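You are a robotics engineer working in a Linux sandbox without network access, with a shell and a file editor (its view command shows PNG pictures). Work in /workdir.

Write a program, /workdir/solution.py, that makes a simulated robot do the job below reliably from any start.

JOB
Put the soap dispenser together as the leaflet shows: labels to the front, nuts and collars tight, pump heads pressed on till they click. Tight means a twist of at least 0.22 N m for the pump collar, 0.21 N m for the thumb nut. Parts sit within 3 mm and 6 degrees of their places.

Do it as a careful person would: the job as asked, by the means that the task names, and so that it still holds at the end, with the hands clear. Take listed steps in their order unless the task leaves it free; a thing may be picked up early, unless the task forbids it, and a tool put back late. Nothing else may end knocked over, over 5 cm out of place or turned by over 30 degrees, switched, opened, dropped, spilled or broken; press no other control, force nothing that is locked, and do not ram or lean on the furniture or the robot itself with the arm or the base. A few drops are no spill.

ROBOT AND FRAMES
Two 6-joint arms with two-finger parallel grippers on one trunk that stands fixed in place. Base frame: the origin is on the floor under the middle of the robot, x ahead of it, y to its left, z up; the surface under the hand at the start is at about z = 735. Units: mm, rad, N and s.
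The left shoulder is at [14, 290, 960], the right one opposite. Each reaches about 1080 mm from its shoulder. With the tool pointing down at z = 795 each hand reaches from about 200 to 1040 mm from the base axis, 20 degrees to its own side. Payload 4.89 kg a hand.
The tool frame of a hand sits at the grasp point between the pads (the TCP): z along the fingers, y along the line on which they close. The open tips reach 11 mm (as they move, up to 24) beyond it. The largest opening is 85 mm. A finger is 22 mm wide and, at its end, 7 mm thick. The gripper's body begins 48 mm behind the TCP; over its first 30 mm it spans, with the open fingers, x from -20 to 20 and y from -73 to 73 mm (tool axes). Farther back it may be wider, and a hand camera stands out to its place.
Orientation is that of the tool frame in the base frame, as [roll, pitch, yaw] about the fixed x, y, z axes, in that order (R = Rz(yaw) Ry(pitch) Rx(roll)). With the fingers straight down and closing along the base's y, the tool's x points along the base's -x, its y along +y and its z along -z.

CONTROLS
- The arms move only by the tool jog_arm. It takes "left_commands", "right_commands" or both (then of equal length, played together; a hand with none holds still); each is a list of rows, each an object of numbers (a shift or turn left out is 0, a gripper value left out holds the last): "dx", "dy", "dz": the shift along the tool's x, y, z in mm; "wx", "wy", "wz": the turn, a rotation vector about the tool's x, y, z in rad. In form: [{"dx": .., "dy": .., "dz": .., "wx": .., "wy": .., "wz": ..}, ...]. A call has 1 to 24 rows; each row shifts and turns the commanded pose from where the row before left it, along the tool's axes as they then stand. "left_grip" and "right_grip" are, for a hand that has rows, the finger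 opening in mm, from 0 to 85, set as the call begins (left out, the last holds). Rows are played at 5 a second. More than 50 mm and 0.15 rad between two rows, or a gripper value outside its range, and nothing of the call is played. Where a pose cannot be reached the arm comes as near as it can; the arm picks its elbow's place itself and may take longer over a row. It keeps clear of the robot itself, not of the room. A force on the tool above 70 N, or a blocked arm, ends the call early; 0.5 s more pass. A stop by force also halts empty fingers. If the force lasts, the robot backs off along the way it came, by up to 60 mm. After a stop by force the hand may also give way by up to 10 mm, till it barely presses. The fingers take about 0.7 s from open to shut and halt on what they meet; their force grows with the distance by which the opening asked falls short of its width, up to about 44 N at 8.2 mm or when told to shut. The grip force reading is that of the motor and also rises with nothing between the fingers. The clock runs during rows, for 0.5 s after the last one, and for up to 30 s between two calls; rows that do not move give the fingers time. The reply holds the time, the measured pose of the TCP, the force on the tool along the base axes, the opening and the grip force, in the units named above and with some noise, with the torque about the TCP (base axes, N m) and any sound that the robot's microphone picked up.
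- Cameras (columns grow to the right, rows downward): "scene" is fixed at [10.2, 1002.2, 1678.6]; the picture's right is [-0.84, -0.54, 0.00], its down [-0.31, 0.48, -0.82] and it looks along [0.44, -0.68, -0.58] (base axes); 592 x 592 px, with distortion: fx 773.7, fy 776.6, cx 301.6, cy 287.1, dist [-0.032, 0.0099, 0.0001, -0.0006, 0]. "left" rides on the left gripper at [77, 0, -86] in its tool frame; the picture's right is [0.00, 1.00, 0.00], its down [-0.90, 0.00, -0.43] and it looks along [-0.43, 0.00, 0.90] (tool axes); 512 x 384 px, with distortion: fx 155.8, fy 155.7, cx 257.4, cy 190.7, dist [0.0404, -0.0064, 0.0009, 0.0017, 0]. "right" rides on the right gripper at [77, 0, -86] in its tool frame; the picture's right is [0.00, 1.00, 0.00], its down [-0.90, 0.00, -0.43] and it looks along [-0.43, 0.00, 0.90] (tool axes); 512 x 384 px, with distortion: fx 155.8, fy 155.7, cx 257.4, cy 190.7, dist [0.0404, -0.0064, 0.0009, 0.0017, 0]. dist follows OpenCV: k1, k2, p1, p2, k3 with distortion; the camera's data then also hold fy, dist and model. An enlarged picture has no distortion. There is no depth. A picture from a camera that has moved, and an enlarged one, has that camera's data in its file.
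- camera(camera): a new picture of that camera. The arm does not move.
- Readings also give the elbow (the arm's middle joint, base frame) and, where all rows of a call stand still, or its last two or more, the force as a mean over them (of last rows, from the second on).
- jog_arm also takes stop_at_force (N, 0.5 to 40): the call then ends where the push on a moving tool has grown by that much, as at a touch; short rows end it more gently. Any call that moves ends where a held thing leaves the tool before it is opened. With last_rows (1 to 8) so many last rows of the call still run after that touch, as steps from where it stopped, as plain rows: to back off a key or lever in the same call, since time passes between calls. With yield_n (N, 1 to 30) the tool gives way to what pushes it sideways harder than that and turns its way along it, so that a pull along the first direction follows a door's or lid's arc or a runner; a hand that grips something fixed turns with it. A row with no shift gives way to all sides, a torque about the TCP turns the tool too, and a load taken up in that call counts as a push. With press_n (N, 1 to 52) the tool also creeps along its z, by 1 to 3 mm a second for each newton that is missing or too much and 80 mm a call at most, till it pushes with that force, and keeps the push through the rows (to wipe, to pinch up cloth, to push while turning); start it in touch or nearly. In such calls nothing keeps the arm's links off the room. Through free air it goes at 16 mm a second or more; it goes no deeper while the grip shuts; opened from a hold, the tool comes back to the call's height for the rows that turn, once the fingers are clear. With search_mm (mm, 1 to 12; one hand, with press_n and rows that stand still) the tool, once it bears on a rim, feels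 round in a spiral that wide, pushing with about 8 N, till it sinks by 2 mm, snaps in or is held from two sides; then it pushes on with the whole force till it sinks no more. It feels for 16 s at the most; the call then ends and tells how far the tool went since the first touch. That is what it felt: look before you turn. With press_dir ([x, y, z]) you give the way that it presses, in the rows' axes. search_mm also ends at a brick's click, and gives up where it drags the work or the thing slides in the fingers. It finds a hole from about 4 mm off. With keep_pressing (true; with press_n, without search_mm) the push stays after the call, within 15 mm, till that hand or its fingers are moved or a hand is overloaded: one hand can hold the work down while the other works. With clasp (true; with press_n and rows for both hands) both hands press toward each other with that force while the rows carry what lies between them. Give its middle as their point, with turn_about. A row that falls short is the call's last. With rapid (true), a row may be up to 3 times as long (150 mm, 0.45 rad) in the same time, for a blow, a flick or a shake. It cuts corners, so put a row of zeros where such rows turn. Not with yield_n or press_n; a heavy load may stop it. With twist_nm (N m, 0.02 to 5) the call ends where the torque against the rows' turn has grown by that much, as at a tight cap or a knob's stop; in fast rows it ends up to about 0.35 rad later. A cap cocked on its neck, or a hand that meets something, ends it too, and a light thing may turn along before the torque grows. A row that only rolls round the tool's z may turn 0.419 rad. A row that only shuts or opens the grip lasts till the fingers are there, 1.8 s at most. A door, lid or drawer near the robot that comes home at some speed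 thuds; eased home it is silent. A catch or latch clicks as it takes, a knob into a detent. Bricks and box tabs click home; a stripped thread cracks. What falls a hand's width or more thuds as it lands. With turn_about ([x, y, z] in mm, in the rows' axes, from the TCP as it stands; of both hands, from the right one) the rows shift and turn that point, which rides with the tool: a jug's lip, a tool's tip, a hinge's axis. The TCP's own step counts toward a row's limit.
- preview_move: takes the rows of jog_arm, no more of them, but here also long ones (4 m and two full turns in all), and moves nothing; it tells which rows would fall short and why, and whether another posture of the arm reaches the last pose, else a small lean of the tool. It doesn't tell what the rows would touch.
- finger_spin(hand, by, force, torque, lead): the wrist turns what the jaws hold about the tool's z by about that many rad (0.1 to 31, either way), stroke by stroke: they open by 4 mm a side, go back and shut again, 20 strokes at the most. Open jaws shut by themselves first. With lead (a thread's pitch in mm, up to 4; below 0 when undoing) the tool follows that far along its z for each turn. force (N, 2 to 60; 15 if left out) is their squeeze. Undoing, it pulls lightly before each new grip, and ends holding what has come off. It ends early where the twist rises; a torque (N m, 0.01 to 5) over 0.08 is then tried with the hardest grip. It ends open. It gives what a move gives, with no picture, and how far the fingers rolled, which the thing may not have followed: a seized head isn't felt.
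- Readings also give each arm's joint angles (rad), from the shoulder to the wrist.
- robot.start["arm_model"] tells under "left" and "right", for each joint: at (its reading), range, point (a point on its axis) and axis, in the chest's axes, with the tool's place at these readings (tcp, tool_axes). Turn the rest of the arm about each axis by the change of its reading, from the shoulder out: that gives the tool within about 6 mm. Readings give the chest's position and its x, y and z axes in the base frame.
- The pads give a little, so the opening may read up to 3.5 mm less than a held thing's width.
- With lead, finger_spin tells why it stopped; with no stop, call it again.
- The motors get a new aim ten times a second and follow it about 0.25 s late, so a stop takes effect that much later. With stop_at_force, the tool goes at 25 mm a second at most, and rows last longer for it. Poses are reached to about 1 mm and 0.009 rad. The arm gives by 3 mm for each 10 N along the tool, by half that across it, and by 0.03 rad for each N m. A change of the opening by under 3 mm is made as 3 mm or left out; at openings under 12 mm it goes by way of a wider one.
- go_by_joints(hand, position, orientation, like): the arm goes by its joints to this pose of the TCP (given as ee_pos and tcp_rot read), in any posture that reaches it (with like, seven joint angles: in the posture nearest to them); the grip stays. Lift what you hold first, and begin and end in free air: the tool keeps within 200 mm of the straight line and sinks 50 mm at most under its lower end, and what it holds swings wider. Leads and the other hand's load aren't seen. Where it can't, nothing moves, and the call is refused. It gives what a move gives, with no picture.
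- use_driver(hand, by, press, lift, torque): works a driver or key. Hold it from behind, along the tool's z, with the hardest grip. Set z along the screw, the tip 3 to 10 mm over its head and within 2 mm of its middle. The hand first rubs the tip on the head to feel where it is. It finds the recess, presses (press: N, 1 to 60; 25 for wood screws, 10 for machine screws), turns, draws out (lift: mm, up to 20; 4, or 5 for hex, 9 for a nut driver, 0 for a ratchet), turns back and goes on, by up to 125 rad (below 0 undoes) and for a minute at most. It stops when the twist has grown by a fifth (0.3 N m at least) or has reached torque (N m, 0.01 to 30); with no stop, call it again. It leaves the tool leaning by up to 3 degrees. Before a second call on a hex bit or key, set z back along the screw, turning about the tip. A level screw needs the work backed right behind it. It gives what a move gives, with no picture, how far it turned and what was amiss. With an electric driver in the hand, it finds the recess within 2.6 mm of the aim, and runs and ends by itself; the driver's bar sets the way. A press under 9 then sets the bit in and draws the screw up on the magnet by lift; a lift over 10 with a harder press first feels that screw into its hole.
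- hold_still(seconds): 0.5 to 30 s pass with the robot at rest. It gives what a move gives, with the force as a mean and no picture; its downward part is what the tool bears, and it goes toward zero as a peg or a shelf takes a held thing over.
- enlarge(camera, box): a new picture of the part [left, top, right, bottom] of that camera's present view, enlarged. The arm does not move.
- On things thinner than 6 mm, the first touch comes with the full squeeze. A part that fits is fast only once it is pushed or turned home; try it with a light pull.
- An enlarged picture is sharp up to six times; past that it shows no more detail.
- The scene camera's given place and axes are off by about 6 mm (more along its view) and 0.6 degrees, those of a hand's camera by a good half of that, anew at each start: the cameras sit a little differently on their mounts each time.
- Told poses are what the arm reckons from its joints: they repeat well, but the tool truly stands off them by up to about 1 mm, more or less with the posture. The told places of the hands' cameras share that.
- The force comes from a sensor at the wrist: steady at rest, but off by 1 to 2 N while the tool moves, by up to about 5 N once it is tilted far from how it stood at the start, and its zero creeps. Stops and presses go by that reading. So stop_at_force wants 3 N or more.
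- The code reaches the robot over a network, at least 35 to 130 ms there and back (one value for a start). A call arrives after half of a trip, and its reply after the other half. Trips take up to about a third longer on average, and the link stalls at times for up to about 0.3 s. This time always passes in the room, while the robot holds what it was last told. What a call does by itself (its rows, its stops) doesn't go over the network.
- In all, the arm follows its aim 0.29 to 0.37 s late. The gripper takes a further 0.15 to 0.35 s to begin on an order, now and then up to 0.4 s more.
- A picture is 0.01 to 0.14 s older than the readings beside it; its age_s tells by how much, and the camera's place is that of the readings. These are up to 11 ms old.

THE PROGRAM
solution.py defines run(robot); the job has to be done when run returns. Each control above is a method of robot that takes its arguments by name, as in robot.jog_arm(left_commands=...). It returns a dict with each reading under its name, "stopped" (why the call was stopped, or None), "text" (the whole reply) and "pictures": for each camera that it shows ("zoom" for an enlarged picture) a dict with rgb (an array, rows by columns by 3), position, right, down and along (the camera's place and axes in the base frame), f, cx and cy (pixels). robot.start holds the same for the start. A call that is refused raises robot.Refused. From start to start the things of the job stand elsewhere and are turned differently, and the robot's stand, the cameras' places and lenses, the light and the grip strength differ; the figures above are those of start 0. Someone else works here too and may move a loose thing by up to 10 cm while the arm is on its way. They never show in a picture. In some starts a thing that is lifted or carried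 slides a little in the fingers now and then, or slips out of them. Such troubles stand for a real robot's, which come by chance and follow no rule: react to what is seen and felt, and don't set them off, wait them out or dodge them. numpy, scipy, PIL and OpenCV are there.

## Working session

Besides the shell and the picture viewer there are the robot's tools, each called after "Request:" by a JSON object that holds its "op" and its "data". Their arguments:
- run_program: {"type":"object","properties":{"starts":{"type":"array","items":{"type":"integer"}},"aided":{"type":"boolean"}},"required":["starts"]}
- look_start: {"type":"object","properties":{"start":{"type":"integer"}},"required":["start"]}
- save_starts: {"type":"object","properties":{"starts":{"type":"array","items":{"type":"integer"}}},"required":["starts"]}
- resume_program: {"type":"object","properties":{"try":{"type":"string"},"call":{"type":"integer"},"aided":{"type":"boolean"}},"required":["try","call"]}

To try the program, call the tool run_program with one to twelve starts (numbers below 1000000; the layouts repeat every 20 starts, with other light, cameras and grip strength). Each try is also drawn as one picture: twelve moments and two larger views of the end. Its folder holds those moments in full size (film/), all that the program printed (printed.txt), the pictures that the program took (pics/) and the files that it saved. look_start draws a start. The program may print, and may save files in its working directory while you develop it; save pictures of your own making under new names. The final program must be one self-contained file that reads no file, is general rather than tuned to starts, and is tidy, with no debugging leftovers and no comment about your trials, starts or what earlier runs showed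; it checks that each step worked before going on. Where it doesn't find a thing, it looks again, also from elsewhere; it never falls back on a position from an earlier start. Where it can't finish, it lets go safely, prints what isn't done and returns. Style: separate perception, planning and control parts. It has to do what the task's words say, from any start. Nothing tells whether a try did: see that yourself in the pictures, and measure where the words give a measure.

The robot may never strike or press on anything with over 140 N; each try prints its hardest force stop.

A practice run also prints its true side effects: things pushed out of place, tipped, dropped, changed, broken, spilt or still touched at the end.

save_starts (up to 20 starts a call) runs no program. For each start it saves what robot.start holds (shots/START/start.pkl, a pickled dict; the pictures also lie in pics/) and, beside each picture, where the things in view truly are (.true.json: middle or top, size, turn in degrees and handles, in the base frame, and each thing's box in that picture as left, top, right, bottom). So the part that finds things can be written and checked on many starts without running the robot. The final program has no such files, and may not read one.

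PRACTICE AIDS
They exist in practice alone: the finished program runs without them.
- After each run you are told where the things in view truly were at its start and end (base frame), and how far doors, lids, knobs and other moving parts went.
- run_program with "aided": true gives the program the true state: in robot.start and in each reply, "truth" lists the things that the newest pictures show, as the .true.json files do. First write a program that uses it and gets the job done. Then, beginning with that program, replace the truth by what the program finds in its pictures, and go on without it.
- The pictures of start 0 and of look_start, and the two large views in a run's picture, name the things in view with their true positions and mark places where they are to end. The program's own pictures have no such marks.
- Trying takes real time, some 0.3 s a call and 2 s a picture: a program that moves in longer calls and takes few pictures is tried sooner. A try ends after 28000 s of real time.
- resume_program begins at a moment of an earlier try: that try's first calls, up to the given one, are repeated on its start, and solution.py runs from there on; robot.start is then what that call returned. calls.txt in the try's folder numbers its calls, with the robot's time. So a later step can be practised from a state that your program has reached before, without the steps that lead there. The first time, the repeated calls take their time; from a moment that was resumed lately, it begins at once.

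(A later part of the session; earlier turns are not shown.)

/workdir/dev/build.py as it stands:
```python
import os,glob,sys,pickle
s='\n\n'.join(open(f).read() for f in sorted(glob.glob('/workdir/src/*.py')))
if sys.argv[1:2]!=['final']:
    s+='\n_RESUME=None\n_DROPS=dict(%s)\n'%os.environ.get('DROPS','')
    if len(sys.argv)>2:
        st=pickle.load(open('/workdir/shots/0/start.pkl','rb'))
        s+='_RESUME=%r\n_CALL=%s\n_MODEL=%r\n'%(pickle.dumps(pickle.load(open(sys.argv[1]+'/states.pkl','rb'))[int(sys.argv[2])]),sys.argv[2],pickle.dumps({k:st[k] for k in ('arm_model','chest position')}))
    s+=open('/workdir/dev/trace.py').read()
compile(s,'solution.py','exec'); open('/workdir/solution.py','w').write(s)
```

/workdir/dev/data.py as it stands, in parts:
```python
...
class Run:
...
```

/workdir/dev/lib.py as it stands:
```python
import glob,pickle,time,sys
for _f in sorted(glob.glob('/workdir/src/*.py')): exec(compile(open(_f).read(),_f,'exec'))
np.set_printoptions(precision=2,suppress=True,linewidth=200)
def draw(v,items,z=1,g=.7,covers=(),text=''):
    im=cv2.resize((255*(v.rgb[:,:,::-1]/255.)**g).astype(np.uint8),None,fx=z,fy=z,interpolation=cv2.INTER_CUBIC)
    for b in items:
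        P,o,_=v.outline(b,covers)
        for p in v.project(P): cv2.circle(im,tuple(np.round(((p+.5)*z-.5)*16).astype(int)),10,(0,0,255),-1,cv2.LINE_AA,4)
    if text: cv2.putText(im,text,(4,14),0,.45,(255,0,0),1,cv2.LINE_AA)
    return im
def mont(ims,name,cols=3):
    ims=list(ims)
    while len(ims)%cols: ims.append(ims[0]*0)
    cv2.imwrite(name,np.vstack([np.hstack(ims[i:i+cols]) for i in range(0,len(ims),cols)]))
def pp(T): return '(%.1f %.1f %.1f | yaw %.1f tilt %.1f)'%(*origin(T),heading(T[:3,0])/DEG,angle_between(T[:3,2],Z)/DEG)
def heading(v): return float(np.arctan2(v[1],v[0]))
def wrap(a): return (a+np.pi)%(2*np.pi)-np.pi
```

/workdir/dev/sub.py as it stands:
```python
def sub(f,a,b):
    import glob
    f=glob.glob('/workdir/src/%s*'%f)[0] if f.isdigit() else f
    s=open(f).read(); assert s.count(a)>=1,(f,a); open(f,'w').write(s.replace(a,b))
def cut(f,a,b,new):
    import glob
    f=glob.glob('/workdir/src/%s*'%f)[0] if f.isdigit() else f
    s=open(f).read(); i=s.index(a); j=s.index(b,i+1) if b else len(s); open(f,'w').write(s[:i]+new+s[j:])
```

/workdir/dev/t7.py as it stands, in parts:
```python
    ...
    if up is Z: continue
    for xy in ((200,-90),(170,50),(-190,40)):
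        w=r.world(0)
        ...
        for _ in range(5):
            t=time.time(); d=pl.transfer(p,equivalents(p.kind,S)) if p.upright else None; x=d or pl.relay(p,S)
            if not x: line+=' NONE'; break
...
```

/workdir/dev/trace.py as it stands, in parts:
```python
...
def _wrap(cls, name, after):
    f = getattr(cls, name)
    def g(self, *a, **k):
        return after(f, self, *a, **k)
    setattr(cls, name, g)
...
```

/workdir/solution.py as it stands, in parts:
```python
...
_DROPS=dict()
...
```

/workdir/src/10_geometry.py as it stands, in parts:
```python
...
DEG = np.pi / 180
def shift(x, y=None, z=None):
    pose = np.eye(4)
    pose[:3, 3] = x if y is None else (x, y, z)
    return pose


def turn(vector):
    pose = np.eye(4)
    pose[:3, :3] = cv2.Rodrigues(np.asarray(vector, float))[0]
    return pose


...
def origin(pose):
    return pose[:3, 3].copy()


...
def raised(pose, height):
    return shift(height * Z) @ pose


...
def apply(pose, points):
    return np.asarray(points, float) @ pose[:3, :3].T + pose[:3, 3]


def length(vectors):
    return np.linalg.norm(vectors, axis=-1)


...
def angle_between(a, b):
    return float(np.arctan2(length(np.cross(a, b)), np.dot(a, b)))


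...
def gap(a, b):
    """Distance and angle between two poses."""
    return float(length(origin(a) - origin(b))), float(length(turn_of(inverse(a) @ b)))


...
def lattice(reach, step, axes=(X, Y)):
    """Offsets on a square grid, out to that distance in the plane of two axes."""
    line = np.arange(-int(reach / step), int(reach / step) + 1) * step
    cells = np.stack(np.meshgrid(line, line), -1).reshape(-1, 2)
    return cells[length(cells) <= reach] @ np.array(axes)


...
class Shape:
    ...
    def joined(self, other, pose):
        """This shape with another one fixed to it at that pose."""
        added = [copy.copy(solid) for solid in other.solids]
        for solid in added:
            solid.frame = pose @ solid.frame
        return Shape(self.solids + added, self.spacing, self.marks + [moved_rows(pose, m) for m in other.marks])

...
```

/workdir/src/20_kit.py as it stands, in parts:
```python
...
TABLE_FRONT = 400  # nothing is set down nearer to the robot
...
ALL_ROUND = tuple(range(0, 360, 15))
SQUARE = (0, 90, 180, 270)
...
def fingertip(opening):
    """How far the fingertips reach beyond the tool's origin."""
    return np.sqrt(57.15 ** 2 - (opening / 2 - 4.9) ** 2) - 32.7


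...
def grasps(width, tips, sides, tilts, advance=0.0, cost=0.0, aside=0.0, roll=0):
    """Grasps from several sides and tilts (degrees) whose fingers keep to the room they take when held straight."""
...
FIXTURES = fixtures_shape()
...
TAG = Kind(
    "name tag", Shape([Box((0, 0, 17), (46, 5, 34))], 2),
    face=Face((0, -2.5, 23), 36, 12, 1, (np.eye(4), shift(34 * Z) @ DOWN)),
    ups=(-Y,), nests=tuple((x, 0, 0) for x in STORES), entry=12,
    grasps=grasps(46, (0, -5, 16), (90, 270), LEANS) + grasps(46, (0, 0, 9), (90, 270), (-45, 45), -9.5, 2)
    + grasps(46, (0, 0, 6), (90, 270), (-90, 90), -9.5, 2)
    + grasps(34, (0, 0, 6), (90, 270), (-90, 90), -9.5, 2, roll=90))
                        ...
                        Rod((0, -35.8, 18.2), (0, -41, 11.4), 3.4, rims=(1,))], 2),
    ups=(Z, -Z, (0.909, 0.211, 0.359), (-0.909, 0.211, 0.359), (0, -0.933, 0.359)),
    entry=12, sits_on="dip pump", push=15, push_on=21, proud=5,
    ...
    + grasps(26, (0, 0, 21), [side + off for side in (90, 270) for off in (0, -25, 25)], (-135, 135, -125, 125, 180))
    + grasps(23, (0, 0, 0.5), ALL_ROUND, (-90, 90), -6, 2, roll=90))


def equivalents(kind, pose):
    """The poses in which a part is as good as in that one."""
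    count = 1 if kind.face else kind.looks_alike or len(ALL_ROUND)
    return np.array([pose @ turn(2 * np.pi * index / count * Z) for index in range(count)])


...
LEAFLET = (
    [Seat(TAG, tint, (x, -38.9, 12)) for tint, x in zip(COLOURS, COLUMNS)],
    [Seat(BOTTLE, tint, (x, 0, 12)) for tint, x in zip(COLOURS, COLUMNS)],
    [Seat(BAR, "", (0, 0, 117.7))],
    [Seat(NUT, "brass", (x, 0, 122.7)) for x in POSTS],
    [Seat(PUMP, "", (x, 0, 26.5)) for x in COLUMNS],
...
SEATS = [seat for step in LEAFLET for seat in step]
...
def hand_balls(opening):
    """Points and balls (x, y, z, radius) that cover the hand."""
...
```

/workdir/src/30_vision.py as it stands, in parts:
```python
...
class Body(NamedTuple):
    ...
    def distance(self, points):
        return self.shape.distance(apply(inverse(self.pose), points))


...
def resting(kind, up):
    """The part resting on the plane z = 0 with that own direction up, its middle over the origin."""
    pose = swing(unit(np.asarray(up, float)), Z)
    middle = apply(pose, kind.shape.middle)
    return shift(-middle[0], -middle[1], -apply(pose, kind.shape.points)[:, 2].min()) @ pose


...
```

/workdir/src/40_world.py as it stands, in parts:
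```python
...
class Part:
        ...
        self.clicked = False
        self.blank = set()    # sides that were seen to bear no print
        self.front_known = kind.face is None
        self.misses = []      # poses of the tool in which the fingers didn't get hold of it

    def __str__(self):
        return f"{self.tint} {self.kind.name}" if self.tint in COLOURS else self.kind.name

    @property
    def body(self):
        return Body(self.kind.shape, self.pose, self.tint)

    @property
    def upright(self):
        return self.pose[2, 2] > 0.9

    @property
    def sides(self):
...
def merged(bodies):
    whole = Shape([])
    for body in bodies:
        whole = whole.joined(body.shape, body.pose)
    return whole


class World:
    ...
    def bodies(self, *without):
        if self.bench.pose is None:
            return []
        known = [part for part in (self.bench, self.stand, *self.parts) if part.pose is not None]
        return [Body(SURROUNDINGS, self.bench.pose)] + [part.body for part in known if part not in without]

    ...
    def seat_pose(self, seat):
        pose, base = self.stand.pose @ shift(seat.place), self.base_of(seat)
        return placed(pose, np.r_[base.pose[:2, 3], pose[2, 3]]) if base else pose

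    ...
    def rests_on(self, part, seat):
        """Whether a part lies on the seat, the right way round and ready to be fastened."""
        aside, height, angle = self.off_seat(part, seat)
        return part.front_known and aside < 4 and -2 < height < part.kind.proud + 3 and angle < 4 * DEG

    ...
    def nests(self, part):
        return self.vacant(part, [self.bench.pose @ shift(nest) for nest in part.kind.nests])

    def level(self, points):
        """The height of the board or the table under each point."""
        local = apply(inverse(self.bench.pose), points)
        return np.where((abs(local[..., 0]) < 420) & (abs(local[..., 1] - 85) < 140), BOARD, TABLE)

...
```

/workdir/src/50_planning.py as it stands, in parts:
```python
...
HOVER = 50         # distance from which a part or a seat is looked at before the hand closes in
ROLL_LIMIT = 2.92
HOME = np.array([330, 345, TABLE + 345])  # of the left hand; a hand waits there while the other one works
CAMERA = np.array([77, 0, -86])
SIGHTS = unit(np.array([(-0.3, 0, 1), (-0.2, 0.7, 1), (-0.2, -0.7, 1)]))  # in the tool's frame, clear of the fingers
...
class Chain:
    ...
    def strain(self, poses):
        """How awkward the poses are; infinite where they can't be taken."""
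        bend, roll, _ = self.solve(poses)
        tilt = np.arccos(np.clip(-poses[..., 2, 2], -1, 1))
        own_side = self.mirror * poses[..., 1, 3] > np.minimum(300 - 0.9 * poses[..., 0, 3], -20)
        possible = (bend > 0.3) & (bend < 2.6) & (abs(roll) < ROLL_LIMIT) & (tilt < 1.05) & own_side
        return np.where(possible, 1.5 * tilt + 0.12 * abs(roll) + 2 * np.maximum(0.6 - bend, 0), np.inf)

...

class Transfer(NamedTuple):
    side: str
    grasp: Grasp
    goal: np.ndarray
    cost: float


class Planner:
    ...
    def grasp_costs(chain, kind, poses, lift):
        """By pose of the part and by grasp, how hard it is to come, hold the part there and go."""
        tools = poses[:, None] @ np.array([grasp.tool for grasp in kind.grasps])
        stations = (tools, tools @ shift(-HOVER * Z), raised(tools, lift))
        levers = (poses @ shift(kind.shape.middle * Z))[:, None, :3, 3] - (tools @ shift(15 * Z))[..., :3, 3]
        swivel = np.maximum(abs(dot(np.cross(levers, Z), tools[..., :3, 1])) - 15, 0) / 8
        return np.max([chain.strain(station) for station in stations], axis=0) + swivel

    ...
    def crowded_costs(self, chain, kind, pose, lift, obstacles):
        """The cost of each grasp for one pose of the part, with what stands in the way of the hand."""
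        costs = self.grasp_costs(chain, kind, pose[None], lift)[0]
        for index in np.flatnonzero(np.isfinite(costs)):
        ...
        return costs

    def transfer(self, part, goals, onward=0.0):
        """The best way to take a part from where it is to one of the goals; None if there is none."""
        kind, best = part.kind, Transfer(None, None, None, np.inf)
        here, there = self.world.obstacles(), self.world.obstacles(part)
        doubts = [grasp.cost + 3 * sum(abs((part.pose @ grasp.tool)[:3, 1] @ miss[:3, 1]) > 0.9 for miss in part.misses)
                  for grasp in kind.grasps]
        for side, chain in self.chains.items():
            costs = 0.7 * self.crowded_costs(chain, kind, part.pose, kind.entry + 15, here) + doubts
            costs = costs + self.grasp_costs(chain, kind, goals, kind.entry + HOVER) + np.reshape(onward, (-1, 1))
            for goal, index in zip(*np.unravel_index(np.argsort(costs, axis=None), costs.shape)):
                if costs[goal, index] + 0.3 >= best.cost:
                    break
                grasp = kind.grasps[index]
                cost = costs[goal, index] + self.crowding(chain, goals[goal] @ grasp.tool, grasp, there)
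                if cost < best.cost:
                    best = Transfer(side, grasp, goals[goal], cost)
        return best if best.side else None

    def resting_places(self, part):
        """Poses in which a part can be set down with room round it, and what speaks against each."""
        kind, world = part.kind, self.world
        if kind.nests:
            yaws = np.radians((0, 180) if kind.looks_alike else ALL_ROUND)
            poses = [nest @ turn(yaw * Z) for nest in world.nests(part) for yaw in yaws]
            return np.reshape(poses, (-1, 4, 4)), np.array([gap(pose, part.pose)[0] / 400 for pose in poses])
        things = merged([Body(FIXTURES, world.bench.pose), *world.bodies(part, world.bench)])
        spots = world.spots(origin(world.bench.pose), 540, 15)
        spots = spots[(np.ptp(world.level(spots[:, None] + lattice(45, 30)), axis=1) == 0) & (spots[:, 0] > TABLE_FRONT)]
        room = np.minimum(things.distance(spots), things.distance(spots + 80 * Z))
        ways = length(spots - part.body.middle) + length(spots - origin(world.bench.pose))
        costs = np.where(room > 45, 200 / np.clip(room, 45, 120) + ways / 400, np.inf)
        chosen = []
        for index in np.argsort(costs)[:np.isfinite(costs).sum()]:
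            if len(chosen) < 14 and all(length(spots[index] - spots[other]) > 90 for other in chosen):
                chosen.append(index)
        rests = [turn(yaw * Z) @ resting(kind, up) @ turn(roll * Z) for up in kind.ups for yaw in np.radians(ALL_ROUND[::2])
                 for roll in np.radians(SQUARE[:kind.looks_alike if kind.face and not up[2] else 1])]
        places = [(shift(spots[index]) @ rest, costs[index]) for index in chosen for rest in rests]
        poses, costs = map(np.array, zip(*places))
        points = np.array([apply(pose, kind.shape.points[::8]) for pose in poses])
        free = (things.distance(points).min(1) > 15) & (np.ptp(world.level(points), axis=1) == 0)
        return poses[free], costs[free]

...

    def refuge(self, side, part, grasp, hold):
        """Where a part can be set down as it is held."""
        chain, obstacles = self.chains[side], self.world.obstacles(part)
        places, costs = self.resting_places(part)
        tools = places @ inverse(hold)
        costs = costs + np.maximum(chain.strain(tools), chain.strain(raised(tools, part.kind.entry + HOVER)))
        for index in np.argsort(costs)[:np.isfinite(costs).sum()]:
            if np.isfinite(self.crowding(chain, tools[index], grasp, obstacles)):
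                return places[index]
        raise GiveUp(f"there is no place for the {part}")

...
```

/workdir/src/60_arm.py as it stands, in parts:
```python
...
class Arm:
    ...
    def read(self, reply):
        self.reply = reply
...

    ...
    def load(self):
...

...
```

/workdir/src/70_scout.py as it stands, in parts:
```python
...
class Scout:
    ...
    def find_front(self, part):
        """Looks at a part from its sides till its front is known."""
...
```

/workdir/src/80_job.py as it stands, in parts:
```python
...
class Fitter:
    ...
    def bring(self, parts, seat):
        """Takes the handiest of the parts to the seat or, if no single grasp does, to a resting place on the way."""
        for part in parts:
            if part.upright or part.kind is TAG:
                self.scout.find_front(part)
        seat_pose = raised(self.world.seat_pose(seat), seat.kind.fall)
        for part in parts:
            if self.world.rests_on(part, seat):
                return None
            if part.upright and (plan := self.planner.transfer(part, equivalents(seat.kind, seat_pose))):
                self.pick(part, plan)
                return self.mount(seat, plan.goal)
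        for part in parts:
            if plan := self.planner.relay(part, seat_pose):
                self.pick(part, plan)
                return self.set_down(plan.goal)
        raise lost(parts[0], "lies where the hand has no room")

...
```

```bash
cd /workdir && cat > /tmp/e.py <<'E'
exec(open('/workdir/dev/sub.py').read())
sub('20',', (0, -0.933, 0.359)),',', -Y),')
sub('20','(-90, 90), -6, 2, roll=90)','(-90, 90), -10, 2, roll=90)')
cut('50','    def transfer(','            costs = costs + self.grasp_costs','''    def transfer(self, part, pose, goals, onward=0.0):
        """The best way to take a part from that pose to one of the goals; None if there is none."""
        kind, best = part.kind, Transfer(None, None, None, np.inf)
        there = self.world.obstacles(part)
        here = there.joined(kind.shape, pose)
        doubts = [grasp.cost + 3 * sum(abs((pose @ grasp.tool)[:3, 1] @ miss[:3, 1]) > 0.9 for miss in part.misses)
                  for grasp in kind.grasps]
        for side, chain in self.chains.items():
            costs = 0.7 * self.crowded_costs(chain, kind, pose, kind.entry + 15, here) + doubts
''')
cut('50','    def resting_places','    def refuge','''    def roomy_spots(self, part, things):
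        """Some well spread places on the board or table with room round them, and what speaks against each."""
        world, centre = self.world, origin(self.world.bench.pose)
        spots = world.spots(centre, 540, 15)
        even = np.ptp(world.level(spots[:, None] + lattice(45, 30)), axis=1) == 0
        spots = spots[even & (spots[:, 0] > TABLE_FRONT)]
        room = np.minimum(things.distance(spots), things.distance(spots + 80 * Z))
        ways = length(spots - part.body.middle) + length(spots - centre)
        costs = np.where(room > 45, 200 / np.clip(room, 45, 120) + ways / 400, np.inf)
        chosen = []
        for index in cheapest(costs):
            if len(chosen) < 14 and all(length(spots[index] - spots[other]) > 90 for other in chosen):
                chosen.append(index)
        return zip(spots[chosen], costs[chosen])

    def resting_places(self, part):
        """Poses in which a part can be set down, and what speaks against each."""
        kind, world = part.kind, self.world
        places = [(nest @ turn(yaw * Z), gap(nest, part.pose)[0] / 400)
                  for nest in world.nests(part) for yaw in np.radians((0, 180) if kind.looks_alike else ALL_ROUND)]
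        rests = [resting(kind, up) @ turn(roll * Z)
                 for up in kind.ups for roll in np.radians(SQUARE if kind.looks_alike == 4 and not up[2] else [0])]
        things = merged([Body(FIXTURES, world.bench.pose), *world.bodies(part, world.bench)])
        for (spot, cost), yaw, rest in itertools.product(self.roomy_spots(part, things), ALL_ROUND[::2], rests):
            pose = shift(spot) @ turn(yaw * DEG * Z) @ rest
            points = apply(pose, kind.shape.points[::8])
            if things.distance(points).min() > 15 and np.ptp(world.level(points)) == 0:
                places.append((pose, cost))
        return np.reshape([pose for pose, _ in places], (-1, 4, 4)), np.array([cost for _, cost in places])

    def relay(self, part, seats):
        """A move to the resting place from which the part gets to its seat most easily; None if there is none."""
        places, costs = self.resting_places(part)
        if not len(places):
            return None
        costs, first = costs + self.onward_costs(part, places, seats[0]), None
        for _ in range(12):
            plan = self.transfer(part, part.pose, places, costs)
            if plan is None:
                break
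            goals = seats if plan.goal[2, 2] > 0.9 else places[places[:, 2, 2] > plan.goal[2, 2] + 0.5]
            if len(goals) and self.transfer(part, plan.goal, goals):
                return plan
            first = first or plan
            costs[abs(places - plan.goal).max((1, 2)) < 0.6] = np.inf
        return first

    def onward_costs(self, part, places, seat):
        """For each resting place, a guess at what the rest of the way to the seat takes."""
        kind, obstacles = part.kind, self.world.obstacles(part)
        tables = [self.grasp_costs(chain, kind, places, kind.entry + 25) for chain in self.chains.values()]
        onward = np.full(len(places), np.inf)
        for chain, table in zip(self.chains.values(), tables):
            seating = self.crowded_costs(chain, kind, seat, kind.entry + HOVER, obstacles)
            onward = np.minimum(onward, np.where(places[:, 2, 2] > 0.9, (table + seating).min(1), np.inf))
        for table in 2 * tables:
            onward = np.minimum(onward, REGRASP + (table + (table + onward[:, None]).min(0)).min(1))
        return onward

''')
sub('50','np.argsort(costs)[:np.isfinite(costs).sum()]','cheapest(costs)')
sub('50','np.argsort(costs, axis=None)','cheapest(costs)')
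sub('50','class Transfer(','''def cheapest(costs):
    """The places of the finite costs, from the lowest up."""
    return np.argsort(costs, axis=None)[:np.isfinite(costs).sum()]


class Transfer(''')
sub('50','ROLL_LIMIT = 2.92\n','ROLL_LIMIT = 2.92\nREGRASP = 12       # the cost of setting a part down and taking it anew\n')
cut('80','        seat_pose = raised(self.world.seat_pose(seat), seat.kind.fall)','        for part in parts:\n            if self.world.rests','        seats = equivalents(seat.kind, raised(self.world.seat_pose(seat), seat.kind.fall))\n')
sub('80','transfer(part, equivalents(seat.kind, seat_pose))','transfer(part, part.pose, seats)')
sub('80','relay(part, seat_pose)','relay(part, seats)')
for f in ('t5','t7'):
    sub('/workdir/dev/%s.py'%f,'pl.transfer(p,equivalents(p.kind,S))','pl.transfer(p,p.pose,equivalents(p.kind,S))'); sub('/workdir/dev/%s.py'%f,'pl.relay(p,S)','pl.relay(p,equivalents(p.kind,S))')
E
python3 /tmp/e.py; (timeout 560 python3 dev/t7.py tag,pump,head 0 > /tmp/o1 2>&1 &); timeout 560 python3 dev/t7.py nut,collar 0; sleep 45; cat /tmp/o1
```

```text
nut [-0. -0. -1.] (200, -90): [to90 r w28 45/45 2s] [to0 r w28 45/45 1s] [direct l w28 0/0 0s]
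nut [-0. -0. -1.] (170, 50): [to90 r w28 45/45 4s] [to0 l w28 45/45 2s] [direct l w28 0/0 0s]
nut [-0. -0. -1.] (-190, 40): [to90 l w28 45/45 2s] [to0 r w28 60/30 2s] [direct l w28 0/0 0s]
nut [1. 0. 0.] (200, -90): [to90 r w28 0/0 3s] [to0 r w28 45/45 2s] [direct l w28 0/0 0s]
nut [1. 0. 0.] (170, 50): [to0 r w28 60/30 2s] [direct l w28 0/0 0s]
nut [1. 0. 0.] (-190, 40): [to0 l w28 45/45 2s] [direct l w28 0/0 0s]
collar [-0. -0. -1.] (200, -90): [to90 r w34 45/45 2s] [to0 r w34 45/45 2s] [direct r w34 0/0 0s]
collar [-0. -0. -1.] (170, 50): [to180 r w34 0/0 3s] [to90 l w34 45/45 2s] [to0 r w34 60/30 2s] [direct r w34 0/0 0s]
collar [-0. -0. -1.] (-190, 40): [to90 l w34 45/45 4s] [to0 r w34 45/45 2s] [direct r w34 0/0 0s]
collar [1. 0. 0.] (200, -90): [to0 r w34 60/30 2s] [direct r w34 0/0 0s]
collar [1. 0. 0.] (170, 50): [to0 r w34 60/30 2s] [direct r w34 0/0 0s]
collar [1. 0. 0.] (-190, 40): [to0 l w34 45/45 2s] [direct r w34 0/0 0s]
tag [-0. -1. -0.] (200, -90): NONE
tag [-0. -1. -0.] (170, 50): [to90 l w46 0/0 1s] [to90 r w34 0/0 1s] [to90 r w34 0/0 1s] [to90 r w34 0/0 1s] [to90 r w34 0/0 1s]
tag [-0. -1. -0.] (-190, 40): NONE
pump [1.   0.   0.07] (200, -90): [to86 r w15 4/4 1s] [to0 r w14 56/30 1s] [direct r w14 15/15 0s]
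pump [1.   0.   0.07] (170, 50): [to0 r w14 56/30 0s] [direct r w14 15/15 0s]
pump [1.   0.   0.07] (-190, 40): [to86 l w15 4/4 0s] [to0 r w14 41/45 0s] [direct r w14 15/15 0s]
head [-0. -0. -1.] (200, -90): [to90 r w26 55/35 1s] [to0 l w26 45/45 1s] [direct l w26 0/0 0s]
head [-0. -0. -1.] (170, 50): [to90 l w26 55/35 3s] [to0 l w26 45/45 1s] [direct l w26 0/0 0s]
head [-0. -0. -1.] (-190, 40): [to90 l w26 55/35 1s] [to0 l w26 45/45 1s] [direct l w26 0/0 0s]
head [0.91 0.21 0.36] (200, -90): [to0 r w26 28/45 1s] [direct r w26 0/0 0s]
head [0.91 0.21 0.36] (170, 50): [to0 l w26 28/45 1s] [direct l w26 0/0 0s]
head [0.91 0.21 0.36] (-190, 40): [to0 l w26 28/45 1s] [direct l w26 0/0 0s]
head [-0.91  0.21  0.36] (200, -90): [to69 r w23 21/21 1s] [to0 r w26 28/45 1s] [direct l w26 0/0 0s]
head [-0.91  0.21  0.36] (170, 50): [to69 l w23 21/21 1s] [to0 r w26 28/45 1s] [direct l w26 0/0 0s]
head [-0.91  0.21  0.36] (-190, 40): [to69 l w23 21/21 1s] [to0 r w26 28/45 1s] [direct l w26 0/0 0s]
head [-0. -1. -0.] (200, -90): [to0 r w26 60/30 1s] [direct l w26 15/15 0s]
head [-0. -1. -0.] (170, 50): [to90 l w23 0/0 1s] [to0 l w26 45/45 1s] [direct l w26 0/0 0s]
head [-0. -1. -0.] (-190, 40): [to0 l w26 45/45 1s] [direct l w26 0/0 0s]
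```

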